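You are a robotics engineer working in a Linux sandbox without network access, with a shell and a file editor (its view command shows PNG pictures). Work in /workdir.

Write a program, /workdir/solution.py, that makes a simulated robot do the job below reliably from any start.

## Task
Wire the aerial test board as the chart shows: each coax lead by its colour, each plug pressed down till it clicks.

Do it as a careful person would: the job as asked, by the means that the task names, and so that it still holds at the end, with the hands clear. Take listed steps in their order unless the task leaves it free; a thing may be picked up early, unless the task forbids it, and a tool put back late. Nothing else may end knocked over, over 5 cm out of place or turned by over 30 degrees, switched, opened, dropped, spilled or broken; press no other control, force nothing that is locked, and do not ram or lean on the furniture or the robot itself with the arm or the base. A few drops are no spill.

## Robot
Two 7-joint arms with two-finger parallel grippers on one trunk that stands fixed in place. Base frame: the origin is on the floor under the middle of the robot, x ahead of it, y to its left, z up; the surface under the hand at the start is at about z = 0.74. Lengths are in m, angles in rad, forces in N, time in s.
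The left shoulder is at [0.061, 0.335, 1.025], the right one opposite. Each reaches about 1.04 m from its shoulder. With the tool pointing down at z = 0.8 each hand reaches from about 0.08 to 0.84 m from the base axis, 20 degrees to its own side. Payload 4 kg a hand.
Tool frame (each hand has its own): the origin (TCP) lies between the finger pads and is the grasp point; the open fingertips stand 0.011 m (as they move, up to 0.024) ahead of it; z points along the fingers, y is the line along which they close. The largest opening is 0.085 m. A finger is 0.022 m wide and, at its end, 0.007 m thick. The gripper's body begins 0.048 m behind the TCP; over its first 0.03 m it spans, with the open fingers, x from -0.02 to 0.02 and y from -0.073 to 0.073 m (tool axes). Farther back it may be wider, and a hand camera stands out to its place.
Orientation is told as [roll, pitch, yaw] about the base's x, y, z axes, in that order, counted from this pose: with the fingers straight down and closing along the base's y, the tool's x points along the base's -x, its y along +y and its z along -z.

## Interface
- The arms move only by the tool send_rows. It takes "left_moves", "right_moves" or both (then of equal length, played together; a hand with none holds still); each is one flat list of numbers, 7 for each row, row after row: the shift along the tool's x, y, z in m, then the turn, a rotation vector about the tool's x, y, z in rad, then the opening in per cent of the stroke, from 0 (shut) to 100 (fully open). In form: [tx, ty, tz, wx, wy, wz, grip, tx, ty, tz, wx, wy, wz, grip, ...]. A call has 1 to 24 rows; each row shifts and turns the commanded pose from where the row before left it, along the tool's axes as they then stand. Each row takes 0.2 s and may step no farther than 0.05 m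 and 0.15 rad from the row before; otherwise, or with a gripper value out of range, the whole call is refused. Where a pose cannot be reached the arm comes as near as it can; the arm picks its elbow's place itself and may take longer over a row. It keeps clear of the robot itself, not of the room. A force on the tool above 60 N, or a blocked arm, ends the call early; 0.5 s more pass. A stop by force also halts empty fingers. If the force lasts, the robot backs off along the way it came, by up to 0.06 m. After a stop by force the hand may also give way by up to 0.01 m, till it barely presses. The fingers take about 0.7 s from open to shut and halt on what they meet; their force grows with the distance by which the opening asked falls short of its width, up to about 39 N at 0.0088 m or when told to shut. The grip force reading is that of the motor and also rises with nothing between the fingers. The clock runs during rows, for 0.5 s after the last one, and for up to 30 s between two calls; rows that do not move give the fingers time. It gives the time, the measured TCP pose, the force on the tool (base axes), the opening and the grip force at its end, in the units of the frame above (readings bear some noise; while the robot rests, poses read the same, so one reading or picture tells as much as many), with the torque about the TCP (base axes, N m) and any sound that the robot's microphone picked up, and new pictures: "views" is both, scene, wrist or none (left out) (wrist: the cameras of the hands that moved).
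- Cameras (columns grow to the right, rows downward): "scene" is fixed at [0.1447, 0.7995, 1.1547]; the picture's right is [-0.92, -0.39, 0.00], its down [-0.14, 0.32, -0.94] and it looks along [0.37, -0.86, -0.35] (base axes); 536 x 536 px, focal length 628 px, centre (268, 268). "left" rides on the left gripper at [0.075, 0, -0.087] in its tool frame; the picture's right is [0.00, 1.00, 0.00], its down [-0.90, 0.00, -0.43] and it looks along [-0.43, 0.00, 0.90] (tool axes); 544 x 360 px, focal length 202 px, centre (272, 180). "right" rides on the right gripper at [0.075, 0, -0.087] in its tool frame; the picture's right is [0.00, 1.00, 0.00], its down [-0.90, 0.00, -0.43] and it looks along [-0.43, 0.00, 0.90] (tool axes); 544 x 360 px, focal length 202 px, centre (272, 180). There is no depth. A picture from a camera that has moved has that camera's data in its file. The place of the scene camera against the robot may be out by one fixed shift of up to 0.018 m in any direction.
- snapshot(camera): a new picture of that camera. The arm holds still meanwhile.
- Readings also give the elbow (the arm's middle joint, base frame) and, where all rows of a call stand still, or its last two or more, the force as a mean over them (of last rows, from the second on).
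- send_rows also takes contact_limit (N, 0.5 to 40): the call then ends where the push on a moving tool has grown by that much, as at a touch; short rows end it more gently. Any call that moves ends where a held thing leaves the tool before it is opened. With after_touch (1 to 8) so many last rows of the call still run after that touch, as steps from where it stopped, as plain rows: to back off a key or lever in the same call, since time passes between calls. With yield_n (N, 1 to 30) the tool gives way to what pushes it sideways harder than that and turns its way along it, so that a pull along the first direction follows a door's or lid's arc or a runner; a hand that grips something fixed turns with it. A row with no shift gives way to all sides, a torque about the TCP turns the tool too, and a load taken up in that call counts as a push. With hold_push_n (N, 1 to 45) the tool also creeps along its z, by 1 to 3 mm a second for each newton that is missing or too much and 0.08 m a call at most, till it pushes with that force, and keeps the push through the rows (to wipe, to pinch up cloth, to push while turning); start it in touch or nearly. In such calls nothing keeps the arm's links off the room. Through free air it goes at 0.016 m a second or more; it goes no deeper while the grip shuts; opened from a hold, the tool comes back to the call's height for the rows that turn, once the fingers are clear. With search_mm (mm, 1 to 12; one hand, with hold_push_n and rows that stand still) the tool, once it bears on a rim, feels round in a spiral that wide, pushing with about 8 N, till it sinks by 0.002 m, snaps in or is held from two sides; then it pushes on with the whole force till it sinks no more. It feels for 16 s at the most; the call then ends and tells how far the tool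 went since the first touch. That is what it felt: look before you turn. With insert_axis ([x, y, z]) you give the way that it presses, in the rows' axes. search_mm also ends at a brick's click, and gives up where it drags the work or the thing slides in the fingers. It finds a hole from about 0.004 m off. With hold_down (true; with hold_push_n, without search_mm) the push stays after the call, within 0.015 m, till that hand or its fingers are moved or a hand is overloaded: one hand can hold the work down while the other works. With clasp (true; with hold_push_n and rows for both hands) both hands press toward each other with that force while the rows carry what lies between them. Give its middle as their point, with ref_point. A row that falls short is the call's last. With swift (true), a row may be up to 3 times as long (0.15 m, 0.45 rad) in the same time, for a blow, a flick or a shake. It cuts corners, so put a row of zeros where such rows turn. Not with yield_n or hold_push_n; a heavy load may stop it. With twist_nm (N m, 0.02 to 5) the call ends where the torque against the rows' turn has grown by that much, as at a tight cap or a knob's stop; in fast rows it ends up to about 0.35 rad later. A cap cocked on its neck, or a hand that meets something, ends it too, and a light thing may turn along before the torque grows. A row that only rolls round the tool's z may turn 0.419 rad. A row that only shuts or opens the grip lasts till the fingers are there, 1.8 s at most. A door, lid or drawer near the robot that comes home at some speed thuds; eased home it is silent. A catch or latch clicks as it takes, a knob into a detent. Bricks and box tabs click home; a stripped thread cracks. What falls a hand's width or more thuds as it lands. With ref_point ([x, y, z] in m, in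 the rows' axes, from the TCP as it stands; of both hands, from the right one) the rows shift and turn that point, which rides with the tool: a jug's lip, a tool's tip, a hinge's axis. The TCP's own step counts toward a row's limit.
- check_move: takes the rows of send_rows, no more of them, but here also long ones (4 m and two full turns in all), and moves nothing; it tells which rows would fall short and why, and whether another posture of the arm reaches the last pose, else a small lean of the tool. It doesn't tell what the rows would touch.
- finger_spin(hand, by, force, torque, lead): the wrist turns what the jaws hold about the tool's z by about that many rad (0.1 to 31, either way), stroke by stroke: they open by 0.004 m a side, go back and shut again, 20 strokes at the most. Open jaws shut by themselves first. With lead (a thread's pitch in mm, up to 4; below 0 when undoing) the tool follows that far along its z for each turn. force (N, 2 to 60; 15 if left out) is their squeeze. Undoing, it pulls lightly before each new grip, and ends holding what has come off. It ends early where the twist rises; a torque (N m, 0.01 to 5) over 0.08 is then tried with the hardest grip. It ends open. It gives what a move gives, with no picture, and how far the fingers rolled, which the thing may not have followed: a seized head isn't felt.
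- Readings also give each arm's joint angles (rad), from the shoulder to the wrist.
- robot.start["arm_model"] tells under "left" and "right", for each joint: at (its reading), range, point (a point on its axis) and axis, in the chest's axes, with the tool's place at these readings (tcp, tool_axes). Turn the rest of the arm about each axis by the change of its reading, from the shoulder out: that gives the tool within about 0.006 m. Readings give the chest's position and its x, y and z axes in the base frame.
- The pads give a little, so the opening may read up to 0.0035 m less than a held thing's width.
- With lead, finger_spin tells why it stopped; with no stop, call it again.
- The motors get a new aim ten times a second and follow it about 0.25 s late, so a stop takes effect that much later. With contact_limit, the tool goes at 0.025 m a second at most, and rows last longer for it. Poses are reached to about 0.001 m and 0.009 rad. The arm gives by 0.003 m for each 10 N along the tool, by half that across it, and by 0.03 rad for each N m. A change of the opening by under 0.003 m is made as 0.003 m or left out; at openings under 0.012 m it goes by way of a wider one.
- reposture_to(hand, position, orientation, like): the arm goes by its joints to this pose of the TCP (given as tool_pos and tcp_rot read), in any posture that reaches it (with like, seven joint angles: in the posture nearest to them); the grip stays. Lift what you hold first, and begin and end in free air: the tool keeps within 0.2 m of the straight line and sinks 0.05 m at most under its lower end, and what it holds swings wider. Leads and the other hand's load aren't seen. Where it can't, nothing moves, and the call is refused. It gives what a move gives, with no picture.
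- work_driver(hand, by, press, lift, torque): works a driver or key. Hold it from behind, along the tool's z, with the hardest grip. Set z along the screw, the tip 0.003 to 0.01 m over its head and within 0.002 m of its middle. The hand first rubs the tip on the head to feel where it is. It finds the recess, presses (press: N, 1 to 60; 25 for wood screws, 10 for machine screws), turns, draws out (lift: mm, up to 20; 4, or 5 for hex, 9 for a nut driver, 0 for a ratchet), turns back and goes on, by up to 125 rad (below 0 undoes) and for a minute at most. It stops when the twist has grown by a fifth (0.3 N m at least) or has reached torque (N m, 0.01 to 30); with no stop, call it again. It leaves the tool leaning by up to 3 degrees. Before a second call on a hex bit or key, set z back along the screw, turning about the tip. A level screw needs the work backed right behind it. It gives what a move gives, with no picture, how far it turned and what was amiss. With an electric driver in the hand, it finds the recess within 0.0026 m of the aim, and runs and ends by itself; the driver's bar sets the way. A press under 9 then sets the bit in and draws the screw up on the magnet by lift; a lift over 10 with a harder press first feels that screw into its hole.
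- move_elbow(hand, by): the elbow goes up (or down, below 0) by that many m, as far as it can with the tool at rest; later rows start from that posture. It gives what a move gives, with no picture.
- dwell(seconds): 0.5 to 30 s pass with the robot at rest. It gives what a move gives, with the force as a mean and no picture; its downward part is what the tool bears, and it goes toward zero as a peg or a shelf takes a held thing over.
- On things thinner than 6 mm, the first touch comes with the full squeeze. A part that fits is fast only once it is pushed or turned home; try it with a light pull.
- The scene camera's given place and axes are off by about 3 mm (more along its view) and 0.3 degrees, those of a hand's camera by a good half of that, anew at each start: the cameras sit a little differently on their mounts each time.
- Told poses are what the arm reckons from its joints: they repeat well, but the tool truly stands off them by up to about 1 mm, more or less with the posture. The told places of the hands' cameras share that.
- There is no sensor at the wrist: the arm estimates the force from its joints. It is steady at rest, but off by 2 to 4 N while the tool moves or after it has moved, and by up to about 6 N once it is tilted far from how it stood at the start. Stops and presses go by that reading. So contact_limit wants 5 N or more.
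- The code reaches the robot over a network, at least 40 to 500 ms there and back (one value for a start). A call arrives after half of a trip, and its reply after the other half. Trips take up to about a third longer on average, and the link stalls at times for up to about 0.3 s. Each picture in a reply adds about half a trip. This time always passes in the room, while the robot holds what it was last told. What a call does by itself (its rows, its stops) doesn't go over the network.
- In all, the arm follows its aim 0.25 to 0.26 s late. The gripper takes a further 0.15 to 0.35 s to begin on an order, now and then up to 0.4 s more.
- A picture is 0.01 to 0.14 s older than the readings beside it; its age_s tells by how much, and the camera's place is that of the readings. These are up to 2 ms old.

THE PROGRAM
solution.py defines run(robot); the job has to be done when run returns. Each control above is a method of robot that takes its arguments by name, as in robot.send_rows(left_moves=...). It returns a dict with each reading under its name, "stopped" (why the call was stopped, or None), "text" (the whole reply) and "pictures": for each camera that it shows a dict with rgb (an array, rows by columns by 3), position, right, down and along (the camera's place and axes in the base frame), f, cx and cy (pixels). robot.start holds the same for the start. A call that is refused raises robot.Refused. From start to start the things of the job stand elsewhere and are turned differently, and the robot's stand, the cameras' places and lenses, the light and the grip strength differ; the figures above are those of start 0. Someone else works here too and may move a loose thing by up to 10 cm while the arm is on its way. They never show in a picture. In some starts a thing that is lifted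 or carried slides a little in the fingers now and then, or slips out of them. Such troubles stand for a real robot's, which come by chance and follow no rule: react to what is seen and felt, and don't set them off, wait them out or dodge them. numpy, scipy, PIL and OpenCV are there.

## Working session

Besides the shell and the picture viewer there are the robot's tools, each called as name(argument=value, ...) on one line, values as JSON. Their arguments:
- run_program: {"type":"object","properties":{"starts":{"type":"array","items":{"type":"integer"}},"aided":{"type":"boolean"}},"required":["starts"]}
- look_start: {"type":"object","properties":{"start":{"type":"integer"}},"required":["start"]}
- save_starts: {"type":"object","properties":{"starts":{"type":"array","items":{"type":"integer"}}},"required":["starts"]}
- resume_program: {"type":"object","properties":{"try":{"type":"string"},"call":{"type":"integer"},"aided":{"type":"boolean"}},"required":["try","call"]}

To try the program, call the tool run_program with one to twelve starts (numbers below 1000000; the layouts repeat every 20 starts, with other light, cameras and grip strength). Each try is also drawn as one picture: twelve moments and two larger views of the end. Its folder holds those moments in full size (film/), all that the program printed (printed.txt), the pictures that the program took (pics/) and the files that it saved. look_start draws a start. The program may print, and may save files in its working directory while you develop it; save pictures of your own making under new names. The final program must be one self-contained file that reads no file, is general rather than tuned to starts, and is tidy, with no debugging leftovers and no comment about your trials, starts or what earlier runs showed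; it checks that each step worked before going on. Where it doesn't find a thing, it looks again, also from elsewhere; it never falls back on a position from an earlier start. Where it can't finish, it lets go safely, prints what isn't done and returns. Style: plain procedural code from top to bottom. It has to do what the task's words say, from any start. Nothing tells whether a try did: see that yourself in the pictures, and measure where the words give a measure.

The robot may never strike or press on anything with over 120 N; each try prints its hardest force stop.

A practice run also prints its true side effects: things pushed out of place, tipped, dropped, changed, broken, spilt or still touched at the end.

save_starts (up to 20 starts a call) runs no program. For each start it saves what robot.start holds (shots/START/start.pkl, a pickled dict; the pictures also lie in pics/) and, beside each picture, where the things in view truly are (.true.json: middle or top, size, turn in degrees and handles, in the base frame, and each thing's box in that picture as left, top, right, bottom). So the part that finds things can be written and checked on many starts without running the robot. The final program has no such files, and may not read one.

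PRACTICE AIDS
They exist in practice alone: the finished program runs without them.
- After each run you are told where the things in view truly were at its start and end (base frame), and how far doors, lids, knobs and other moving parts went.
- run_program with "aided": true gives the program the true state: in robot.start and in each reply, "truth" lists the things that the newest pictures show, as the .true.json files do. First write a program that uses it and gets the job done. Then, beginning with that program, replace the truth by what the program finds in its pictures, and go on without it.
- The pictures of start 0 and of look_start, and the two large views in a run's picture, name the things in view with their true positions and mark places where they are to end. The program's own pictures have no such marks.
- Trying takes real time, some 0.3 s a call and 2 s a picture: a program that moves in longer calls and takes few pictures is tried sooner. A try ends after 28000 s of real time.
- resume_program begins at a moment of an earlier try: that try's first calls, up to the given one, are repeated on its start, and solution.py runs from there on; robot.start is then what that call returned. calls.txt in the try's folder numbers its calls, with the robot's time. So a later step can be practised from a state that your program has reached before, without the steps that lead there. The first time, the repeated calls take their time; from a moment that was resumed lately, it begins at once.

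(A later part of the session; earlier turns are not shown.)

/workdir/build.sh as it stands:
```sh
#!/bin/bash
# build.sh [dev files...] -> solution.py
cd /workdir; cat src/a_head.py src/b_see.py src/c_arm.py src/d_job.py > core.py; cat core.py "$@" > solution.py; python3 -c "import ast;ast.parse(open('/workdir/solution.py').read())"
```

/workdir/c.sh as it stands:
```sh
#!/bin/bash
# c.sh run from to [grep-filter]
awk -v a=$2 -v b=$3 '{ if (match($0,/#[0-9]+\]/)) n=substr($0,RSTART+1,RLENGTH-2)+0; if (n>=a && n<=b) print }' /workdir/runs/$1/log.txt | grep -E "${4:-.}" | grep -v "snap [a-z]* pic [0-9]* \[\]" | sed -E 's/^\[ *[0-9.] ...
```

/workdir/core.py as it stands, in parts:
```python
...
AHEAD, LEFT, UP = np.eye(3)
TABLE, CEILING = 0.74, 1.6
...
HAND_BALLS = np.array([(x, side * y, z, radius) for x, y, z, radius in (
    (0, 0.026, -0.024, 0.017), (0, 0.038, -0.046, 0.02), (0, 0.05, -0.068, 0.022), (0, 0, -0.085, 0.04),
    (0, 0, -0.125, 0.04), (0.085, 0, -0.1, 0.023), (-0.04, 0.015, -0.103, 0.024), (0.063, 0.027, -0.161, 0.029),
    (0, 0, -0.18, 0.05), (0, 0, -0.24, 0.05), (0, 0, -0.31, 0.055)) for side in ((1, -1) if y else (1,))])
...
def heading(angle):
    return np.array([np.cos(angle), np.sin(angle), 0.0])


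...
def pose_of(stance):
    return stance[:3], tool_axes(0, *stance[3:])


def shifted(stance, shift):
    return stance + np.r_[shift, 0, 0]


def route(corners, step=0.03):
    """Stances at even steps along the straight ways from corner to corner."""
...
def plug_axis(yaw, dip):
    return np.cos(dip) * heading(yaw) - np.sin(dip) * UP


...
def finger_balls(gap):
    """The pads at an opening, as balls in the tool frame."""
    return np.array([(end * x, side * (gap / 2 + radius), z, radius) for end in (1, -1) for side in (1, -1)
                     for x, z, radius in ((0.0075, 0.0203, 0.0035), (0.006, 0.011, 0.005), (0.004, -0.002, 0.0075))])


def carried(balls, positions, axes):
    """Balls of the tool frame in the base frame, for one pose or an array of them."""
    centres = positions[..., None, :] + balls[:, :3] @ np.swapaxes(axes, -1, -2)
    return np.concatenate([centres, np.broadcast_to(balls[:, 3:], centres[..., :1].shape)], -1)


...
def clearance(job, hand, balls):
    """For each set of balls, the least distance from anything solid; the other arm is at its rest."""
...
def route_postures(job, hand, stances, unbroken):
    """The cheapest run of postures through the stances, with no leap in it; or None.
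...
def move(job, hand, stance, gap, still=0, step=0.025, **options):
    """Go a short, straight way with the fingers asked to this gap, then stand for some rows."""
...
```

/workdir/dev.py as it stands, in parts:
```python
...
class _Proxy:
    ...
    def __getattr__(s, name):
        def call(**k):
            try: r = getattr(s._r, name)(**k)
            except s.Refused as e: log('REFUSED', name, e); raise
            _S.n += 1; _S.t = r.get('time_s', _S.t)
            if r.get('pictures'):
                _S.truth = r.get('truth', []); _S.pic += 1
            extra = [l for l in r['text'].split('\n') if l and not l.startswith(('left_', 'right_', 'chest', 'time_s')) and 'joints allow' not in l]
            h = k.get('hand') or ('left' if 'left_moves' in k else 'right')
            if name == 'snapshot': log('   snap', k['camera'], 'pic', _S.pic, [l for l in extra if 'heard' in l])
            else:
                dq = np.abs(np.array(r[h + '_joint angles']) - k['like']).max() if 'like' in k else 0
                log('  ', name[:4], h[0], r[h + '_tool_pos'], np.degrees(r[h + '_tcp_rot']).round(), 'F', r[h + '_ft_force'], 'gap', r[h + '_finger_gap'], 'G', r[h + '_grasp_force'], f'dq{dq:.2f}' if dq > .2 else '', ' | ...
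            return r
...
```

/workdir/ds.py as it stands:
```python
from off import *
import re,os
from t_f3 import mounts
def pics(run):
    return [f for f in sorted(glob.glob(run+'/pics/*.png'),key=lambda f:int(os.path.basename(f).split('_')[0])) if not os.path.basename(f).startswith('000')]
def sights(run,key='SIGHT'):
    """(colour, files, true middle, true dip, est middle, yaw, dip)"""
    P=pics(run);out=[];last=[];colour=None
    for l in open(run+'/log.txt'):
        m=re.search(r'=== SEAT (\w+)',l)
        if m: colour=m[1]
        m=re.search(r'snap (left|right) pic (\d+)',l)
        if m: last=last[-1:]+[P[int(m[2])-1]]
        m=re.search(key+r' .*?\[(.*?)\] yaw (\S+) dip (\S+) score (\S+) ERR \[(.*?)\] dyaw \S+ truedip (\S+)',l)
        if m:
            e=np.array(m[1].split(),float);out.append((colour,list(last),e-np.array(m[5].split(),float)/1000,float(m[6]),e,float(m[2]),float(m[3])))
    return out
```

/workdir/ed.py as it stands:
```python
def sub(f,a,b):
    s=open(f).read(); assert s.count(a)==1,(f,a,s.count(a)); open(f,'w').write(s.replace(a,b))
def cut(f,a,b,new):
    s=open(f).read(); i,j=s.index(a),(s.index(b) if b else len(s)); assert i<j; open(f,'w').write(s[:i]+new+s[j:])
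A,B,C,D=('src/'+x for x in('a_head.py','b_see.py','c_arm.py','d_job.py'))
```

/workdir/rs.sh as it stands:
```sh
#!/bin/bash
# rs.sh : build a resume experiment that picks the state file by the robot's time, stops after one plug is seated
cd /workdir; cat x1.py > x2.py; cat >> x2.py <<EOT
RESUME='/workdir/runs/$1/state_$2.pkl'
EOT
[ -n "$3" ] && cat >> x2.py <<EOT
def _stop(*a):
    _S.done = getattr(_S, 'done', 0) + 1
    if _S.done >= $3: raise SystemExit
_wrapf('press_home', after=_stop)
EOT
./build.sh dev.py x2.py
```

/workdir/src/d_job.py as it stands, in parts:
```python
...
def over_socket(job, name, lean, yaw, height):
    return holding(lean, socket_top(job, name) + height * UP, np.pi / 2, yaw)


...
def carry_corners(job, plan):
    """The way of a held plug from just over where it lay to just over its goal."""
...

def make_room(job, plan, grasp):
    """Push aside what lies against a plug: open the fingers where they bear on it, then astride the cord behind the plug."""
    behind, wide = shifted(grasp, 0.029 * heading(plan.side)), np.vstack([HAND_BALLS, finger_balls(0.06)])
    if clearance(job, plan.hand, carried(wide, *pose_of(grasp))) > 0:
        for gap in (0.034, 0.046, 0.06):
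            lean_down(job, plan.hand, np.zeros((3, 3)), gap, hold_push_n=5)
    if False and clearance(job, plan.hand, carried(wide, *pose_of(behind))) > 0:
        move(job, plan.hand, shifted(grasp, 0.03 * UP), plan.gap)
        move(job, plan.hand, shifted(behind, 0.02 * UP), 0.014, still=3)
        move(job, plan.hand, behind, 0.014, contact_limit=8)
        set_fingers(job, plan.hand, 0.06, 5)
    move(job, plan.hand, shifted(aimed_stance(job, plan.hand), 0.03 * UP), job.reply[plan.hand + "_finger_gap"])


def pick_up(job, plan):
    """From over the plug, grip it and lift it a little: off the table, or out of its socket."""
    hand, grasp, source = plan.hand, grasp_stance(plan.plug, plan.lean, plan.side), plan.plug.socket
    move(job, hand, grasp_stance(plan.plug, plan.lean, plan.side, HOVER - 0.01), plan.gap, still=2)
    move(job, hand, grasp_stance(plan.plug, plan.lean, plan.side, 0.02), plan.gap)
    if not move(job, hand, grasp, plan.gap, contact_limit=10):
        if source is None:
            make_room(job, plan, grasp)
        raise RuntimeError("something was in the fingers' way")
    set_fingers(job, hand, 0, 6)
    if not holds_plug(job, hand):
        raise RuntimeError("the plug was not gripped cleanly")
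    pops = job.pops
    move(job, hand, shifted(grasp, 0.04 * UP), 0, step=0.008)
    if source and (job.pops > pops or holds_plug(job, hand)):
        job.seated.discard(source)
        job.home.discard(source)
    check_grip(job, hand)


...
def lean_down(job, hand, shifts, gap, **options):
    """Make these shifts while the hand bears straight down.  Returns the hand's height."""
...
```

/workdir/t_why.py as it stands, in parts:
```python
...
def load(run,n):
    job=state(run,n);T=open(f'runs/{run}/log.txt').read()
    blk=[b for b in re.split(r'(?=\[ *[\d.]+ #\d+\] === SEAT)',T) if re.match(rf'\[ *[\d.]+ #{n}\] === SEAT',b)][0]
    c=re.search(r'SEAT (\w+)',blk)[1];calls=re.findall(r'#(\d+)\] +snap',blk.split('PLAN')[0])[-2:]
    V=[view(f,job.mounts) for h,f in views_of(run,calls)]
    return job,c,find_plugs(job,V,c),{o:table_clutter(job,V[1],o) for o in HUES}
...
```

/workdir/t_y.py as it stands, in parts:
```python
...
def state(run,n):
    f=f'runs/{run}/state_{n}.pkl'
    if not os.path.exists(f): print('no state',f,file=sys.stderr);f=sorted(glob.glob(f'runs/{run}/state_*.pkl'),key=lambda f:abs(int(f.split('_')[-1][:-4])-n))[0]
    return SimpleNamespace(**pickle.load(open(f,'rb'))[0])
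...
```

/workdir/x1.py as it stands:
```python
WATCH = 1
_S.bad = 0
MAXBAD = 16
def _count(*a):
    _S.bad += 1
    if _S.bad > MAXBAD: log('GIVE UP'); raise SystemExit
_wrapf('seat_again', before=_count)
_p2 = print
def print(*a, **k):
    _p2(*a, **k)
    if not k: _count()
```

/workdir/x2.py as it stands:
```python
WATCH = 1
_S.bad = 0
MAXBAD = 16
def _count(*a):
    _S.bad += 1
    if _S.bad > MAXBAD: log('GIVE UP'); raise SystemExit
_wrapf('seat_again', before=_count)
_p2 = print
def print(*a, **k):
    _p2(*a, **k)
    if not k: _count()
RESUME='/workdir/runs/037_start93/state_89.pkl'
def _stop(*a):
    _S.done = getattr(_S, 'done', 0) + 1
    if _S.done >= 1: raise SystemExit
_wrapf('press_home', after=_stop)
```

```bash
cd /workdir && cat > e3.py <<'EOF'
from ed import *
cut(D,'def make_room(','def pick_up(','''def make_room(job, plan, grasp):
    """Push aside what lies against a plug: open the fingers where they have met it, then astride the cord behind the plug."""
    behind, wide = shifted(grasp, 0.029 * heading(plan.side)), np.vstack([HAND_BALLS, finger_balls(0.06)])
    if min(clearance(job, plan.hand, carried(wide, *pose_of(stance))) for stance in (grasp, behind)) > 0:
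        lean_down(job, plan.hand, np.zeros((6, 3)), 0.06, hold_push_n=5)
        move(job, plan.hand, shifted(grasp, 0.03 * UP), 0.06)
        move(job, plan.hand, shifted(behind, 0.02 * UP), 0.014, still=4)
        move(job, plan.hand, behind, 0.014, contact_limit=8)
        lean_down(job, plan.hand, np.zeros((6, 3)), 0.06, hold_push_n=5)
        move(job, plan.hand, shifted(behind, 0.03 * UP), 0.06)


''')
EOF
python3 e3.py; ./rs.sh 037_start87 532 1
```

```text
(no output)
```

resume_program(try="037_start87", call=532, aided=true)

```text
start 87: the program ran to its end; ended at 1145 s after 63 calls; force stops 0; side effects: none; picture: runs/039_start87/film.png
truly, at the start (base frame, m): yellow coax lead middle [0.706, 0.278, 0.743]; yellow coax plug middle [0.61, 0.313, 0.747], turned -98.0 degrees; yellow coax plug middle [0.604, 0.27, 0.747], turned -98.0 degrees; green coax lead middle [0.557, 0.182, 0.743]; green coax plug middle [0.479, 0.236, 0.747], turned -125.0 degrees; green coax plug middle [0.453, 0.2, 0.747], turned -125.0 degrees; red coax lead middle [0.508, 0.446, 0.743]; red coax plug middle [0.413, 0.407, 0.747], turned -55.0 degrees; red coax plug middle [0.438, 0.371, 0.747], turned -55.0 degrees; blue coax lead middle [0.623, -0.371, 0.743]; blue coax plug middle [0.524, -0.347, 0.747], turned -91.0 degrees; blue coax plug middle [0.523, -0.391, 0.747], turned -91.0 degrees; purple coax lead middle [0.568, -0.317, 0.745]; purple coax plug middle [0.489, -0.264, 0.747], turned -123.0 degrees; purple coax plug middle [0.465, -0.3, 0.747], turned -123.0 degrees; wiring chart middle [0.857, -0.101, 0.873], turned -95.0 degrees
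truly, at the end (base frame, m): yellow coax lead middle [0.564, 0.093, 0.85]; yellow coax plug middle [0.52, 0.01, 0.79], turned -121.0 degrees; yellow coax plug middle [0.649, 0.095, 0.813], turned 16.0 degrees; green coax lead middle [0.532, 0.167, 0.851]; green coax plug middle [0.52, 0.114, 0.798], turned -73.0 degrees; green coax plug middle [0.553, 0.177, 0.757], turned -90.0 degrees; red coax lead middle [0.543, -0.012, 0.865]; red coax plug middle [0.52, -0.093, 0.794], turned -109.0 degrees; red coax plug middle [0.519, 0.068, 0.799], turned -76.0 degrees; blue coax lead middle [0.597, -0.111, 0.873]; blue coax plug middle [0.521, -0.139, 0.795], turned -121.0 degrees; blue coax plug middle [0.65, -0.042, 0.812], turned -141.0 degrees; purple coax lead middle [0.601, -0.164, 0.863]; purple coax plug middle [0.52, -0.185, 0.794], turned -126.0 degrees; purple coax plug middle [0.65, -0.092, 0.812], turned -120.0 degrees
green lead: something was in the fingers' way
```

```bash
cd /workdir && W=200 ./c.sh 039_start87 532 590 | grep -v repo | cut -c1-150 | head -60;  ./rs.sh 037_start65 138 1
```

```text
#532 === SEAT green real 638
#536 FOUND green [0.5729 0.3651 0.7509] yaw 175 dip 16 score 0.77 ERR [ 1.9 -0.9 1.9] dyaw -13 truedip 6
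#536 FOUND green [0.5821 0.3575 0.7601] yaw -145 dip -25 score 0.68 ERR [-2.9 7.5 13.1] dyaw -15 truedip 0
#536 PLAN left amplifier IN tilt 0 cost 10.8 lean 45 gyaw -5 yaw -0 gap 0.023 land [0.6641 0.3124] plug [0.5729 0.3651 0.7509] sense 0 bend 90 top [0.
#538 l [0.5741, 0.4051, 0.8516] [ 0. 30. -5.] F [0.4, -0.6, 0.5] gap 0.0851 
#540 l [0.5672, 0.3257, 0.8514] [ 0. 30. -5.] F [2.6, 1.3, -0.3] gap 0.0851 
#541 SIGHT [0.5717 0.3655 0.7502] yaw -178 dip 12 score 0.77 ERR [ 0.7 -0.5 1.2] dyaw -6 truedip 6
#542 l [0.5737, 0.3659, 0.8404] [ 0. 33. 2.] F [0.9, -1.5, 0.0] gap 0.0228 
#543 l [0.5799, 0.3656, 0.7908] [ 0. 33. 2.] F [-1.4, -0.9, 0.9] gap 0.0228 
#544 l [0.5804, 0.3661, 0.7787] [ 0. 33. 2.] F [-1.9, -0.2, 0.9] gap 0.0228 STOP
#544 MAKEROOM
#545 l [0.5816, 0.366, 0.7765] [0 33. 2.] F [0.5, -0.5, 4.5] gap 0.06 
#546 l [0.5804, 0.3659, 0.798] [ 0. 33. 2.] F [-0.2, -1.1, 0.8] gap 0.0597 
#547 l [0.6092, 0.3672, 0.789] [ 0. 33. 3.] F [-1.8, -0.7, 2.2] gap 0.0137 
#548 l [0.6109, 0.3679, 0.7723] [ 0. 33. 3.] F [1.3, -0.5, 5.8] gap 0.0137 
#549 l [0.6105, 0.3672, 0.7618] [ 0. 33. 3.] F [0.0, -0.5, 4.4] gap 0.0604 
#550 l [0.6098, 0.3669, 0.7997] [ 0. 33. 2.] F [0.9, -0.2, -0.5] gap 0.0604 
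#551 l [0.6102, 0.367, 0.8002] [ 0. 33. 2.] F [0.3, -0.2, -0.4] gap 0.0236 
#552 l [0.6176, 0.3671, 0.812] [ 0. 33. 2.] F [0.5, -0.1, -2.9] gap 0.0236 left hand out of reach, approached as far as the arm can: row 2 (row 2: joi
#553 l [0.6179, 0.3677, 0.8227] [ 0. 32. 2.] F [-0.5, -2.3, -0.8] gap 0.0236 left hand out of reach, approached as far as the arm can: row 1 (row 1: j
#554 l [0.6181, 0.3676, 0.8231] [ 0. 32. 2.] F [-0.5, -2.4, -0.8] gap 0.0851 
#554 PRINT green lead: something was in the fingers' way
#554 === SEAT green real 658
#558 FOUND green [0.5709 0.3584 0.7491] yaw -178 dip 7 score 0.80 ERR [0.9 0.4 0.1] dyaw -5 truedip 5
#558 FOUND green [0.5858 0.3398 0.7475] yaw -124 dip -0 score 0.80 ERR [-0.2 1.8 0.5] dyaw 4 truedip 0
#558 PLAN left amplifier IN tilt 0 cost 11.5 lean 31 gyaw 56 yaw 15 gap 0.023 land [0.6198 0.338 ] plug [0.5858 0.3398 0.7475] sense 0 bend 90 top [0.
#560 l [0.5567, 0.3686, 0.8477] [0 31. 56.] F [0.3, -1.4, 1.7] gap 0.0851 
#562 l [0.6233, 0.3244, 0.8477] [ 0. 31. 56.] F [-0.6, -2.1, 0.2] gap 0.0851 
#563 SIGHT [0.5855 0.3383 0.7475] yaw -126 dip -0 score 0.82 ERR [-0.5 0.3 0.5] dyaw 2 truedip 0
#564 l [0.5904, 0.3445, 0.8377] [ 0. 31. 53.] F [0.7, -2.0, 2.3] gap 0.0228 
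#565 l [0.5902, 0.3443, 0.7869] [ 0. 31. 53.] F [1.3, -2.2, 1.4] gap 0.0228 
#566 l [0.5906, 0.3444, 0.7675] [ 0. 31. 53.] F [-0.4, -0.6, 2.8] gap 0.0228 
#567 l [0.5906, 0.3444, 0.7676] [ 0. 31. 53.] F [-0.5, -0.4, 3.1] gap 0.0152 
#568 l [0.59, 0.3447, 0.8074] [ 0. 31. 53.] F [1.0, -1.6, -3.6] gap 0.0152 
#569 INHAND off [-3.5 -0.6 -1.4] dip 0 want -0
#569 OTHER [0.574 0.359 0.759] rel [ 0.0019 0.0214 -0.0484] yaw -167.0 dip 43
#577 shift green [0.5203 0.1143 0.8261] [-0.0015 0.7579]
#577 SLIDE -1.5
#577 INHAND off [-3.6 -0.5 -1.5] dip 88 want 90
#577 OTHER [0.548 0.181 0.752] rel [ 0.064 0.057 -0.082] yaw -175.0 dip 18
#578 l [0.5006, 0.1089, 0.8194] [ 0 -59. 15.] F [-0.4, 2.0, -0.2] gap 0.0148 
#579 l [0.5008, 0.1096, 0.8079] [ 0 -59. 15.] F [1.6, 0.4, 1.2] gap 0.0148 STOP
#581 l [0.4997, 0.1095, 0.8044] [ -1. -60. 16.] F [0.7, 1.4, -0.3] gap 0.0148 STOP
#583 l [0.4997, 0.1093, 0.8041] [ 0. -60. 15.] F [-3.2, -0.4, -0.3] gap 0.0148 STOP
#585 l [0.4992, 0.1089, 0.8034] [ 0 -61. 16.] F [0.5, 1.4, -0.7] gap 0.0148 STOP
#586 shift green [0.5201 0.1141 0.803 ] [0.0045 0.6367]
#586 HEIGHT 0.0005000000000000516 true [([-0.0011, -0.0001, 0.002 ])]
#587 l [0.4992, 0.109, 0.8033] [ 0 -61. 16.] F [0.0, 1.4, -1.6] gap 0.0236 
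#587 ROCK_ amplifier IN
#589 l [0.506, 0.1103, 0.8424] [ 0. -59. 15.] F [0.1, 1.1, -1.6] gap 0.0065 
#590 l [0.5073, 0.11, 0.8399] [ -1. -61. 16.] F [-2.5, 4.3, 22.7] gap 0.0065 heard: snap
```

resume_program(try="037_start65", call=138, aided=true)

```text
start 65: the program ran to its end; ended at 360 s after 55 calls; force stops 0; side effects: none; picture: runs/040_start65/film.png
truly, at the start (base frame, m): yellow coax lead middle [0.45, 0.307, 0.743]; yellow coax plug middle [0.35, 0.324, 0.747], turned -87.0 degrees; yellow coax plug middle [0.352, 0.28, 0.747], turned -87.0 degrees; green coax lead middle [0.435, 0.225, 0.743]; green coax plug middle [0.335, 0.235, 0.747], turned -87.0 degrees; green coax plug middle [0.337, 0.191, 0.747], turned -87.0 degrees; red coax lead middle [0.487, 0.403, 0.743]; red coax plug middle [0.386, 0.419, 0.747], turned -86.0 degrees; red coax plug middle [0.389, 0.375, 0.747], turned -86.0 degrees; blue coax lead middle [0.457, -0.303, 0.743]; blue coax plug middle [0.356, -0.287, 0.747], turned -60.0 degrees; blue coax plug middle [0.378, -0.325, 0.747], turned -60.0 degrees; purple coax lead middle [0.6, -0.24, 0.743]; purple coax plug middle [0.498, -0.241, 0.747], turned -77.0 degrees; purple coax plug middle [0.508, -0.283, 0.747], turned -77.0 degrees
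truly, at the end (base frame, m): yellow coax lead middle [0.45, 0.307, 0.743]; yellow coax plug middle [0.35, 0.324, 0.747], turned -87.0 degrees; yellow coax plug middle [0.352, 0.28, 0.747], turned -87.0 degrees; green coax lead middle [0.435, 0.225, 0.743]; green coax plug middle [0.335, 0.235, 0.747], turned -87.0 degrees; green coax plug middle [0.337, 0.191, 0.747], turned -87.0 degrees; red coax lead middle [0.487, 0.403, 0.743]; red coax plug middle [0.386, 0.419, 0.747], turned -86.0 degrees; red coax plug middle [0.389, 0.375, 0.747], turned -86.0 degrees; blue coax lead middle [0.48, -0.182, 0.836]; blue coax plug middle [0.47, -0.089, 0.794], turned -119.0 degrees; blue coax plug middle [0.437, -0.243, 0.752], turned -49.0 degrees; purple coax lead middle [0.53, -0.077, 0.888]; purple coax plug middle [0.47, -0.135, 0.794], turned -120.0 degrees; purple coax plug middle [0.6, -0.043, 0.812], turned 35.0 degrees; wiring chart middle [0.803, -0.07, 0.873], turned -90.0 degrees
blue lead: something was in the fingers' way
```

```bash
cd /workdir && W=150 ./c.sh 040_start65 138 200 'FOUND|PLAN|SIGHT|STOP|MAKE|PRINT|INHAND|OTHER|gap 0.06'
```

```text
#142 FOUND blue [ 0.3417 -0.3178 0.7475] yaw -127 dip -0 score 0.90 ERR [-0.3 0.2 -0.5] dyaw -0 truedip 0
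#142 FOUND blue [ 0.3701 -0.3203 0.7475] yaw -137 dip -0 score 0.89 ERR [-0.9 0.7 -0.5] dyaw -0 truedip 0
#142 PLAN right splitter OUT 1 tilt 0 cost 9.9 lean 45 gyaw 53 yaw -30 gap 0.023 land [ 0.4189 -0.3286] plug [ 0.3417 -0.3178 0.7475] sense 0 bend -90
#147 SIGHT [ 0.3414 -0.3179 0.7475] yaw -127 dip -0 score 0.91 ERR [-0.6 0.1 -0.5] dyaw -0 truedip 0
#150 MAKEROOM
#151 r [0.3501, -0.3067, 0.7686] [0 45. 53.] F [-0.7, 0.6, 2.1] gap 0.06 
#152 r [0.3497, -0.3064, 0.7966] [ 0. 45. 53.] F [-1.6, 0.6, 1.9] gap 0.06 
#155 r [0.3672, -0.2837, 0.7608] [ 0. 45. 53.] F [-0.8, 0.9, 4.5] gap 0.0604 
#156 r [0.3674, -0.2837, 0.796] [0 45. 53.] F [-0.5, 0.7, 2.4] gap 0.0604 
#160 PRINT blue lead: something was in the fingers' way
#164 FOUND blue [ 0.381 -0.3405 0.7494] yaw -124 dip 0 score 0.90 ERR [-1. 0.5 1.4] dyaw -1 truedip 0
#164 FOUND blue [ 0.3417 -0.3174 0.7493] yaw -127 dip -0 score 0.90 ERR [-0.3 0.6 1.3] dyaw -0 truedip 0
#164 PLAN right splitter OUT 1 tilt 0 cost 6.0 lean 45 gyaw 53 yaw -30 gap 0.032 land [ 0.4189 -0.3286] plug [ 0.3417 -0.3174 0.7493] sense 0 bend -90
#169 SIGHT [ 0.3414 -0.3177 0.7475] yaw -127 dip -0 score 0.92 ERR [-0.6 0.3 -0.5] dyaw -0 truedip 0
#175 INHAND off [-0.3 -1.8 -0.6] dip 0 want 0
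#175 OTHER [ 0.38 -0.342 0.748] rel [-0.01 -0.0457 -0.0581] yaw -120.0 dip 0
#185 INHAND off [-0.8 1.2 -1.3] dip 89 want 90
#185 OTHER [ 0.439 -0.244 0.752] rel [ 0.0692 -0.1493 -0.0835] yaw -144.0 dip 19
```

```bash
cd /workdir && W=170 ./c.sh 037_start68 170 240 | grep -v "^#[0-9]* repo" | head -60
```

```text
#170 l [0.4043, 0.3094, 0.8461] [ 0. 45. 16.] F [-1.1, 1.1, 1.6] gap 0.0852 
#171 SIGHT [0.3782 0.3443 0.7475] yaw -163 dip -0 score 0.90 ERR [0.2 0.3 0.5] dyaw 1 truedip 0
#172 l [0.3911, 0.3487, 0.8359] [0 45. 17.] F [-0.8, -2.0, 0.9] gap 0.0316 
#173 l [0.3916, 0.3487, 0.7858] [0 45. 17.] F [-1.2, -1.2, 1.1] gap 0.0316 
#174 l [0.3912, 0.348, 0.7655] [0 45. 17.] F [-1.4, -1.2, 1.7] gap 0.0316 
#175 l [0.3912, 0.3481, 0.7657] [0 45. 17.] F [-1.2, -1.0, 1.3] gap 0.0148 
#176 l [0.3917, 0.349, 0.8058] [0 45. 17.] F [-0.5, -0.8, -0.4] gap 0.0148 
#177 OTHER [0.365 0.388 0.748] rel [-0.0144 0.045 -0.0578] yaw -164.0 dip 0
#177 INHAND off [ 0.7 -0.8 0 ] dip 0 want -0
#180 REFUSED reposture_to it found no way there; nothing moved
#181 l [0.3941, 0.3007, 1.0852] [ 0. 0 30.] F [-1.2, -1.0, 1.2] gap 0.0148 
#181 REFUSED reposture_to it found no way there; nothing moved
#182 l [0.4085, 0.296, 0.9857] [ 0. 0 30.] F [0.0, -0.9, 1.7] gap 0.0148 
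#182 REFUSED reposture_to it found no way there; nothing moved
#183 l [0.4231, 0.2899, 0.9618] [ 0. 0 30.] F [-0.2, 0.0, 1.7] gap 0.0148 
#183 REFUSED reposture_to it found no way there; nothing moved
#184 l [0.4371, 0.2852, 0.938] [ 0. 0 30.] F [-1.1, 1.0, 0.7] gap 0.0148 
#184 REFUSED reposture_to it found no way there; nothing moved
#185 l [0.4511, 0.2803, 0.9145] [ 0. 0 30.] F [-0.9, -0.6, 1.2] gap 0.0148 
#185 REFUSED reposture_to it found no way there; nothing moved
#186 l [0.4661, 0.2751, 0.89] [ 0. 0 30.] F [-1.8, -1.1, 2.8] gap 0.0148 
#186 REFUSED reposture_to it found no way there; nothing moved
#187 l [0.4691, 0.2526, 0.8897] [0 -8. 30.] F [0.4, 0.6, 2.1] gap 0.0148 
#187 REFUSED reposture_to it found no way there; nothing moved
#188 l [0.4727, 0.2296, 0.8891] [ 0. -15. 30.] F [-1.0, -0.1, 1.6] gap 0.0148 
#188 REFUSED reposture_to it found no way there; nothing moved
#189 l [0.4754, 0.2056, 0.8883] [ 0 -23. 30.] F [0.1, -0.4, 1.7] gap 0.0148 
#189 REFUSED reposture_to it found no way there; nothing moved
#190 l [0.4785, 0.1828, 0.8878] [ 0 -30. 30.] F [0.8, 0.4, 0.5] gap 0.0148 
#190 REFUSED reposture_to it found no way there; nothing moved
#191 l [0.4824, 0.1617, 0.8876] [ -1. -37. 30.] F [0.4, -1.0, 0.2] gap 0.0148 
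#191 REFUSED reposture_to it found no way there; nothing moved
#192 l [0.4825, 0.1618, 0.8871] [ 0 -37. 30.] F [0.4, -1.1, 0.6] gap 0.0148 left hand out of reach, approached as far as the arm can: row 1 (row 1: joint 1 at its end (1 
#192 REFUSED reposture_to it found no way there; nothing moved
#193 l [0.4818, 0.1629, 0.8798] [ 0 -37. 31.] F [0.0, -1.1, 1.6] gap 0.0148 left hand out of reach, approached as far as the arm can: row 1 (row 1: joint 1 at its end (1 
#194 shift yellow [0.4958 0.1711 0.8634] [0. 0.7988]
#194 SLIDE 0.0
#194 OTHER [0.517 0.308 0.752] rel [ 0.1044 0.1068 -0.1278] yaw -259.0 dip 18
#194 INHAND off [-0.3 0.7 0.7] dip 82 want 82
#195 l [0.4817, 0.1636, 0.8749] [ 0 -37. 31.] F [-0.7, -1.6, 3.0] gap 0.0148 left hand out of reach, approached as far as the arm can: row 2 (row 2: joint 1 at its end (1
#196 l [0.4817, 0.1652, 0.8668] [ -1. -37. 32.] F [-0.2, -0.8, 2.5] gap 0.0148 left hand out of reach, approached as far as the arm can: row 7 (row 7: joint 1 at its end 
#196 FEEL_ {'hold_push_n': 9, 'search_mm': 3}
#197 l [0.4823, 0.167, 0.8596] [ -1. -37. 32.] F [-1.2, -1.3, 2.6] gap 0.0148 left hand out of reach, approached as far as the arm can: row 3, 4, 5 (row 3: joint 1 at its
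#198 l [0.4817, 0.1655, 0.8794] [ 0. -37. 32.] F [0.0, -0.8, 1.2] gap 0.0148 
#198 REFUSED reposture_to it found no way there; nothing moved
#199 l [0.4817, 0.1655, 0.8793] [ 0. -37. 32.] F [-0.1, -0.9, 1.3] gap 0.0148 left hand out of reach, approached as far as the arm can: row 1 (row 1: joint 1 at its end (
#200 shift yellow [0.4954 0.1739 0.8628] [0 0.8106]
#200 SLIDE -0.0
#200 OTHER [0.52 0.299 0.757] rel [ 0.1025 0.0937 -0.1223] yaw -252.0 dip 34
#200 INHAND off [-0.3 1.1 -0.1] dip 81 want 82
#201 l [0.4815, 0.1669, 0.8714] [ 0 -37. 32.] F [0.8, -0.8, 3.4] gap 0.0148 left hand out of reach, approached as far as the arm can: row 3 (row 3: joint 1 at its end (1 
#202 l [0.4801, 0.17, 0.8572] [ 0 -37. 33.] F [1.1, -0.4, 0.9] gap 0.0148 left hand out of reach, approached as far as the arm can: row 13 (row 13: joint 1 at its end (1 
#202 FEEL_ {'hold_push_n': 9, 'search_mm': 5}
#203 l [0.4807, 0.1707, 0.8482] [ -1. -37. 34.] F [0.3, -1.5, 2.5] gap 0.0148 left hand out of reach, approached as far as the arm can: row 3, 4, 5 (row 3: joint 1 at its
#204 l [0.4808, 0.1702, 0.8685] [ 0 -37. 33.] F [-1.3, -1.1, 0.2] gap 0.0148 
#204 REFUSED reposture_to it found no way there; nothing moved
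#205 l [0.4807, 0.1701, 0.8681] [ 0 -37. 33.] F [-1.2, -1.0, 0.0] gap 0.0148 left hand out of reach, approached as far as the arm can: row 1 (row 1: joint 1 at its end (1
#206 shift yellow [0.4942 0.1789 0.8516] [0. 0.8111]
#206 SLIDE 0.0
#206 OTHER [0.522 0.298 0.755] rel [ 0.1049 0.084 -0.1131] yaw -248.0 dip 29
```

```bash
cd /workdir && for a in "78 171 229" "80 328 383" "87 470 532" "75 176 227"; do set -- $a; echo "## $1"; W=170 ./c.sh 037_start$1 $2 $3 'PLAN|SIGHT|INHAND|SLIDE|HEIGHT|ROCK|search|felt|PRESSED|heard'; done
```

```text
## 78
#177 PLAN left source OUT tilt 0 cost 1.8 lean 45 gyaw -29 yaw 15 gap 0.032 land [0.5502 0.2845] plug [0.2582 0.2507 0.7475] sense 0 bend 90 top [0.4992 0.0448]
#184 SIGHT [0.2579 0.2506 0.7475] yaw 151 dip -0 score 0.89 ERR [-1.1 0.6 0.5] dyaw 0 truedip 0
#190 INHAND off [-0.7 0.1 -0.8] dip 0 want 0
#199 SLIDE 0.5
#199 INHAND off [-0.5 -0.2 -1.2] dip 83 want 90
#201 FEEL_ {'hold_push_n': 9, 'search_mm': 3}
#211 SLIDE -8.0
#211 INHAND off [-9.6 -0.3 -4.7] dip 54 want 90
#220 HEIGHT -0.003499999999999952 true [([-0.0022, -0.0008, 0.001 ])]
#221 ROCK_ source OUT
#225 PRESSED off [5.3 1.9 2.4] UNCLICKED
## 80
#333 PLAN left amplifier IN tilt 0 cost 3.6 lean 31 gyaw 71 yaw 15 gap 0.032 land [0.4955 0.3073] plug [0.4686 0.1303 0.7475] sense 0 bend 90 top [0.4699 0.0636]
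#338 SIGHT [0.4689 0.1294 0.7475] yaw -108 dip -0 score 0.91 ERR [-0.1 -0.6 0.5] dyaw -0 truedip 0
#344 INHAND off [ 0.5 0 0.2] dip 0 want 0
#353 SLIDE 2.0
#353 INHAND off [ 0.5 0.3 -1.3] dip 83 want 90
#355 FEEL_ {'hold_push_n': 9, 'search_mm': 3}
#365 SLIDE -1.5
#365 INHAND off [-4.7 0.3 -5.4] dip 55 want 90
#374 HEIGHT -0.002000000000000006 true [([-0.0059, -0.0006, 0.001 ])]
#375 ROCK_ amplifier IN
#379 PRESSED off [ 2.8 1.3 14.7] UNCLICKED
## 87
#475 PLAN left amplifier IN tilt 0 cost 3.9 lean 31 gyaw -35 yaw 15 gap 0.032 land [0.5458 0.3578] plug [0.4532 0.2012 0.7475] sense 0 bend 90 top [0.5201 0.1141]
#480 SIGHT [0.4528 0.2016 0.7475] yaw 145 dip -0 score 0.91 ERR [-0.2 1.6 -0.5] dyaw -0 truedip 0
#486 INHAND off [-2. -0.3 -1.2] dip 0 want -0
#495 SLIDE 0.5
#495 INHAND off [ 0.5 -0.3 -3.4] dip 85 want 90
#497 FEEL_ {'hold_push_n': 9, 'search_mm': 3}
#501 SLIDE -1.0
#501 INHAND off [ 0.4 0 -4.8] dip 89 want 90
#503 FEEL_ {'hold_push_n': 9, 'search_mm': 5}
#513 SLIDE -1.5
#513 INHAND off [-0.2 -0.2 -5.3] dip 89 want 90
#515 FEEL_ {'hold_push_n': 9, 'search_mm': 8}
## 75
#182 PLAN left meter B tilt 0 cost 3.0 lean 45 gyaw 117 yaw 240 gap 0.032 land None plug [ 0.4005 -0.2669 0.7576] sense 1 bend 90 top [ 0.4995 -0.0929]
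#191 SIGHT [ 0.4003 -0.2681 0.7567] yaw -64 dip 32 score 0.90 ERR [ 0.3 -2.1 -0.3] dyaw -160 truedip 36
#197 INHAND off [-4.8 -1.4 3.3] dip 24 want 32
#203 SLIDE -1.0
#203 INHAND off [-4.1 0. 2.8] dip 81 want 90
#205 FEEL_ {'hold_push_n': 9, 'search_mm': 3}
#209 SLIDE -1.0
#209 INHAND off [-4.6 0.4 1.1] dip 58 want 90
#218 HEIGHT None true [([-0.0025, -0.0071, -0.002 ])]
#219 ROCK_ meter B
#223 PRESSED off [-2.4 -4.5 -3.9] UNCLICKED
```

```bash
cd /workdir && awk '{ if (match($0,/#[0-9]+\]/)) n=substr($0,RSTART+1,RLENGTH-2)+0; if (n>=165 && n<=192) print }' runs/037_start68/log.txt | grep -E "Q \[|PLAN" | sed -E 's/F \[[^]]*\]//; s/ +/ /g; s/left hand out.*Q/OUT Q/' | cut -c1-190; python3 -c "
import pickle
s=pickle.load(open('shots/0/start.pkl','rb')) if __import__('os').path.exists('shots/0/start.pkl') else None
import glob
s=pickle.load(open(glob.glob('shots/*/start.pkl')[0],'rb'));print(s['arm_model']['left']['range'])"; grep -c REFUSED runs/03[367]*/log.txt | grep -v ":0"
```

```text
[ 351.2 #165] repo l [0.4147, 0.2952, 0.9132] [ 0. -0. 0.] gap 0.0852 G 0.0 Q [ 2.28 -0.92 1.5 2.03 0.95 1.35 2.02]
[ 351.2 #166] PLAN left source OUT tilt 0 cost 1.5 lean 45 gyaw 16 yaw 30 gap 0.032 land [0.4498 0.3845] plug [0.3792 0.3443 0.7475] sense 0 bend 90 top [0.5007 0.1448]
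[ 358.2 #167] repo l [0.393, 0.3474, 0.9263] [ 0. 45. 16.] gap 0.0852 G 0.1 Q [ 2.43 -1.04 2.05 1.44 0.41 1.82 2.39]
[ 359.8 #168] send l [0.3813, 0.3869, 0.8462] [ 0. 45. 16.] gap 0.0852 G 0.0 Q [ 2.37 -1.15 2.12 1.51 0.54 1.71 2.46]
[ 361.8 #170] send l [0.4043, 0.3094, 0.8461] [ 0. 45. 16.] gap 0.0852 G 0.0 Q [ 2.53 -1.17 2.1 1.46 0.48 1.67 2.34]
[ 364.1 #172] send l [0.3911, 0.3487, 0.8359] [-0. 45. 17.] gap 0.0316 G 0.0 Q [ 2.44 -1.18 2.12 1.5 0.51 1.66 2.39]
[ 365.2 #173] send l [0.3916, 0.3487, 0.7858] [-0. 45. 17.] gap 0.0316 G 0.0 Q [ 2.46 -1.26 2.16 1.5 0.57 1.6 2.4 ]
[ 367.0 #174] send l [0.3912, 0.348, 0.7655] [-0. 45. 17.] gap 0.0316 G 0.0 Q [ 2.46 -1.3 2.17 1.5 0.6 1.57 2.4 ]
[ 369.4 #175] send l [0.3912, 0.3481, 0.7657] [-0. 45. 17.] gap 0.0148 G 24.1 Q [ 2.46 -1.3 2.17 1.5 0.6 1.57 2.4 ]
[ 371.4 #176] send l [0.3917, 0.349, 0.8058] [-0. 45. 17.] gap 0.0148 G 24.2 Q [ 2.45 -1.23 2.14 1.5 0.55 1.62 2.4 ]
[ 373.2 #178] repo l [0.3902, 0.3481, 0.8337] [ 0. 41. 17.] gap 0.0148 G 24.2 Q [ 2.42 -1.13 2.12 1.57 0.53 1.58 2.39]
[ 375.4 #179] repo l [0.3829, 0.3456, 0.9995] [-0. 17. 17.] gap 0.0148 G 24.2 Q [ 2.14 -0.64 1.75 1.73 0.44 1.53 2.36]
[ 377.2 #180] repo l [0.3797, 0.3451, 1.0822] [-0. 4. 17.] gap 0.0148 G 24.3 Q [ 1.83 -0.31 1.59 1.69 0.27 1.51 2.57]
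[ 378.9 #181] send l [0.3941, 0.3007, 1.0852] [ 0. -0. 30.] gap 0.0148 G 23.5 Q [ 1.93 -0.2 1.66 1.7 0.2 1.43 2.32]
[ 381.0 #182] send l [0.4085, 0.296, 0.9857] [ 0. -0. 30.] gap 0.0148 G 23.6 Q [ 2.22 -0.35 1.88 1.91 0.37 1.15 2.14]
[ 382.4 #183] send l [0.4231, 0.2899, 0.9618] [ 0. -0. 30.] gap 0.0148 G 23.5 Q [ 2.33 -0.43 1.95 1.91 0.45 1.11 2.06]
[ 384.0 #184] send l [0.4371, 0.2852, 0.938] [ 0. -0. 30.] gap 0.0148 G 23.5 Q [ 2.42 -0.49 2.03 1.91 0.51 1.06 2.01]
[ 385.4 #185] send l [0.4511, 0.2803, 0.9145] [ 0. -0. 30.] gap 0.0148 G 23.8 Q [ 2.49 -0.56 2.08 1.91 0.57 1.02 1.96]
[ 386.9 #186] send l [0.4661, 0.2751, 0.89] [ 0. -0. 30.] gap 0.0148 G 23.5 Q [ 2.56 -0.62 2.14 1.89 0.63 0.98 1.92]
[ 388.3 #187] send l [0.4691, 0.2526, 0.8897] [-0. -8. 30.] gap 0.0148 G 23.5 Q [ 2.67 -0.55 2.19 1.97 0.73 0.88 1.74]
[ 389.8 #188] send l [0.4727, 0.2296, 0.8891] [ 0. -15. 30.] gap 0.0148 G 23.5 Q [ 2.84 -0.51 2.27 2.02 0.87 0.83 1.52]
[ 391.2 #189] send l [0.4754, 0.2056, 0.8883] [ -0. -23. 30.] gap 0.0148 G 23.3 Q [ 3. -0.51 2.31 2.07 1.07 0.85 1.22]
[ 392.6 #190] send l [0.4785, 0.1828, 0.8878] [ -0. -30. 30.] gap 0.0148 G 23.1 Q [ 3.06 -0.63 2.14 2.1 1.32 1.08 0.89]
[ 395.8 #191] send l [0.4824, 0.1617, 0.8876] [ -1. -37. 30.] gap 0.0148 G 23.8 Q [ 3.06 -1.21 1.55 2.11 1.64 1.94 0.65]
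[ 397.1 #192] send l [0.4825, 0.1618, 0.8871] [ -0. -37. 30.] gap 0.0148 G 23.0 OUT Q [ 3.06 -1.21 1.55 2.1 1.64 1.93 0.66]
[[-3.05433, 3.05433], [-2.19911, 2.19911], [-3.05433, 3.05433], [0.03491, 2.53073], [-3.05433, 3.05433], [-2.04204, 2.04204], [-3.05433, 3.05433]]
runs/033_start40/log.txt:1
runs/033_start45/log.txt:1
runs/033_start48/log.txt:1
runs/033_start53/log.txt:10
runs/036_start67/log.txt:2
runs/037_start65/log.txt:1
runs/037_start68/log.txt:15
runs/037_start75/log.txt:1
```

```bash
cd /workdir && sed -i "s/except s.Refused as e: log('REFUSED', name, e); raise/except s.Refused as e: log('REFUSED', name, e, np.round(k.get('position', 0), 3), np.round(k.get('like', 0), 2)); raise/" dev.py && cat > t_rf.py <<'EOF'
from t_y import *
job=state('037_start68',160)
hand='left'
job.reply=dict(job.reply); job.reply['left_joint angles']=[2.45,-1.23,2.14,1.5,0.55,1.62,2.4]
plug=SimpleNamespace(middle=np.array([0.3782,0.3443,0.7475]),axis=plug_axis(np.radians(-163),0),socket=None)
plan=SimpleNamespace(plug=plug,lean=np.radians(45),side=np.radians(17),goal=over_socket(job,'source OUT',np.radians(45),np.radians(30),0),landing=np.array([0.4498,0.3845,TABLE]),bend=np.pi/2,tilt=0)
st=route(carry_corners(job,plan));P=route_postures(job,hand,st,True)
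for s,p in zip(st,P): print(s,p.round(2))
EOF
python3 t_rf.py; grep -h -B1 -A1 REFUSED runs/033_start4[058]/log.txt runs/036_start67/log.txt runs/037_start{65,75}/log.txt | sed -E 's/F \[[^]]*\]//; s/ +/ /g' | cut -c1-170
```

```text
[0.392 0.348 0.806 0.785 0.297] [ 2.49 -1.21  2.15  1.48  0.51  1.62  2.38]
[0.39  0.348 0.833 0.714 0.297] [ 2.49 -1.08  2.19  1.55  0.45  1.56  2.42]
[0.389 0.348 0.861 0.643 0.297] [ 2.46 -0.99  2.14  1.6   0.45  1.54  2.4 ]
[0.388 0.347 0.889 0.571 0.297] [ 2.41 -0.92  2.07  1.64  0.45  1.53  2.37]
[0.387 0.347 0.916 0.5   0.297] [ 2.37 -0.84  2.    1.67  0.44  1.53  2.35]
[0.386 0.347 0.944 0.428 0.297] [ 2.31 -0.77  1.92  1.69  0.44  1.53  2.33]
[0.384 0.346 0.972 0.357 0.297] [ 2.25 -0.71  1.83  1.7   0.44  1.54  2.31]
[0.383 0.346 0.999 0.286 0.297] [ 2.21 -0.59  1.83  1.7   0.38  1.52  2.38]
[0.382 0.345 1.027 0.214 0.297] [ 2.15 -0.47  1.81  1.7   0.33  1.51  2.44]
[0.381 0.345 1.055 0.143 0.297] [ 2.07 -0.37  1.77  1.69  0.28  1.5   2.51]
[0.379 0.345 1.082 0.071 0.297] [ 1.94 -0.27  1.69  1.67  0.23  1.51  2.58]
[0.378 0.344 1.11  0.    0.297] [ 1.7  -0.13  1.59  1.64  0.13  1.5   2.72]
[0.386 0.322 1.11  0.    0.41 ] [ 1.27  0.13  1.41  1.62 -0.13  1.5   2.87]
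[0.394 0.301 1.11  0.    0.524] [ 1.18  0.14  1.25  1.6  -0.13  1.5   2.69]
[0.394 0.301 1.085 0.    0.524] [ 1.15  0.14  1.21  1.67 -0.14  1.42  2.7 ]
[0.394 0.301 1.06  0.    0.524] [ 1.09  0.15  1.15  1.74 -0.14  1.34  2.71]
[0.394 0.301 1.035 0.    0.524] [ 1.02  0.16  1.07  1.8  -0.15  1.26  2.72]
[0.394 0.301 1.01  0.    0.524] [ 0.93  0.18  0.98  1.86 -0.16  1.18  2.72]
[0.409 0.296 0.986 0.    0.524] [ 0.75  0.22  0.79  1.88 -0.18  1.11  2.72]
[0.423 0.291 0.962 0.    0.524] [ 0.63  0.28  0.65  1.89 -0.19  1.04  2.72]
[0.437 0.286 0.938 0.    0.524] [ 0.54  0.33  0.55  1.89 -0.21  0.98  2.72]
[0.451 0.281 0.914 0.    0.524] [ 0.49  0.39  0.48  1.88 -0.22  0.92  2.72]
[0.465 0.276 0.89  0.    0.524] [ 0.44  0.45  0.43  1.87 -0.24  0.87  2.72]
[ 0.468  0.252  0.889 -0.131  0.524] [ 0.6   0.42  0.46  1.95 -0.15  0.72  2.54]
[ 0.472  0.229  0.889 -0.262  0.524] [0.75 0.41 0.47 2.01 0.02 0.59 2.27]
[ 0.475  0.206  0.888 -0.393  0.524] [0.88 0.42 0.46 2.05 0.3  0.51 1.9 ]
[ 0.478  0.182  0.887 -0.524  0.524] [1.   0.46 0.43 2.07 0.62 0.5  1.47]
[ 0.482  0.159  0.887 -0.654  0.524] [1.21 0.55 0.57 2.07 0.75 0.5  1.22]
[ 0.485  0.136  0.886 -0.785  0.524] [1.37 0.67 0.66 2.05 0.83 0.52 1.03]
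[ 725.1 #368] repo l [0.5748, 0.1735, 1.5458] [-63. -39. 90.] gap 0.0851 G 0.0 Q [ 0.5 0.39 -0.94 0.43 1.65 1.7 1.61]
[ 725.1 #368] REFUSED reposture_to it found no way there; nothing moved
[ 727.4 #369] repo l [0.7132, 0.1736, 1.2078] [ -1. -41. 23.] gap 0.0851 G 0.0 Q [ 0.07 0.68 -1.03 0.87 1.26 1.53 2. ]
--
[ 208.4 #97] repo r [0.6158, -0.1377, 0.9497] [ 54. -4. -31.] gap 0.0851 G 0.0 Q [ 0.63 0.78 1.04 1.94 1.38 -1.38 0.73]
[ 208.4 #97] REFUSED reposture_to it found no way there; nothing moved
[ 210.9 #98] repo r [0.6915, -0.088, 1.0447] [ 81. 11. -42.] gap 0.0851 G 0.0 Q [ 0.52 0.78 0.77 1.91 0.9 -1.44 0.58]
--
[ 477.3 #227] repo r [0.3957, 0.1408, 0.8958] [ 0. -8. -57.] gap 0.0147 G 41.8 Q [ 0.74 0.88 -0.62 1.13 -2.55 -1.35 -2.33]
[ 477.3 #227] REFUSED reposture_to it found no way there; nothing moved
[ 479.5 #228] send r [0.3436, 0.1056, 0.8784] [ 1. -37. -48.] gap 0.0147 G 42.1 right hand out of reach, approached as far as the arm can: row 6 (row 6: the arm would mee
--
[1345.8 #721] repo l [0.644, 0.4429, 1.3401] [-13. -86. 44.] gap 0.0851 G 0.1 Q [1.41 0.49 1.85 1.82 2.01 0.04 0.65]
[1345.8 #721] REFUSED reposture_to it found no way there; nothing moved
[1347.7 #722] repo l [0.6878, 0.2708, 1.4513] [-106. -57. 123.] gap 0.0851 G 0.0 Q [1.48 0.38 1.49 1.55 1.64 0.38 0.59]
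--
[1597.1 #852] === SEAT yellow real 1119
[1597.1 #852] REFUSED reposture_to it found no way there; nothing moved
[1599.1 #853] repo l [0.6276, 0.3007, 0.9063] [-10. -19. -28.] gap 0.0849 G 0.2 Q [-0.75 1.02 -1.3 1.5 -2.31 -1.02 -0.05]
--
[ 188.8 #97] repo r [0.6173, -0.1411, 0.9512] [ 54. -5. -31.] gap 0.0852 G 0.1 Q [ 0.63 0.78 1.05 1.95 1.37 -1.39 0.75]
[ 188.8 #97] REFUSED reposture_to it found no way there; nothing moved
[ 191.2 #98] repo r [0.6931, -0.0947, 1.047] [ 81. 11. -43.] gap 0.0852 G 0.0 Q [ 0.52 0.78 0.77 1.92 0.89 -1.44 0.6 ]
--
[ 816.1 #422] repo l [0.6364, 0.3609, 1.3811] [-54. -45. 84.] gap 0.0853 G 0.1 Q [1.01 0.01 0.82 1.35 0.69 0.83 1.69]
[ 816.1 #422] REFUSED reposture_to it found no way there; nothing moved
[ 818.4 #423] repo l [0.7091, 0.2407, 1.4757] [-85. -40. 95.] gap 0.0853 G 0.0 Q [0.96 0.16 0.74 1.26 0.9 0.48 1.29]
```

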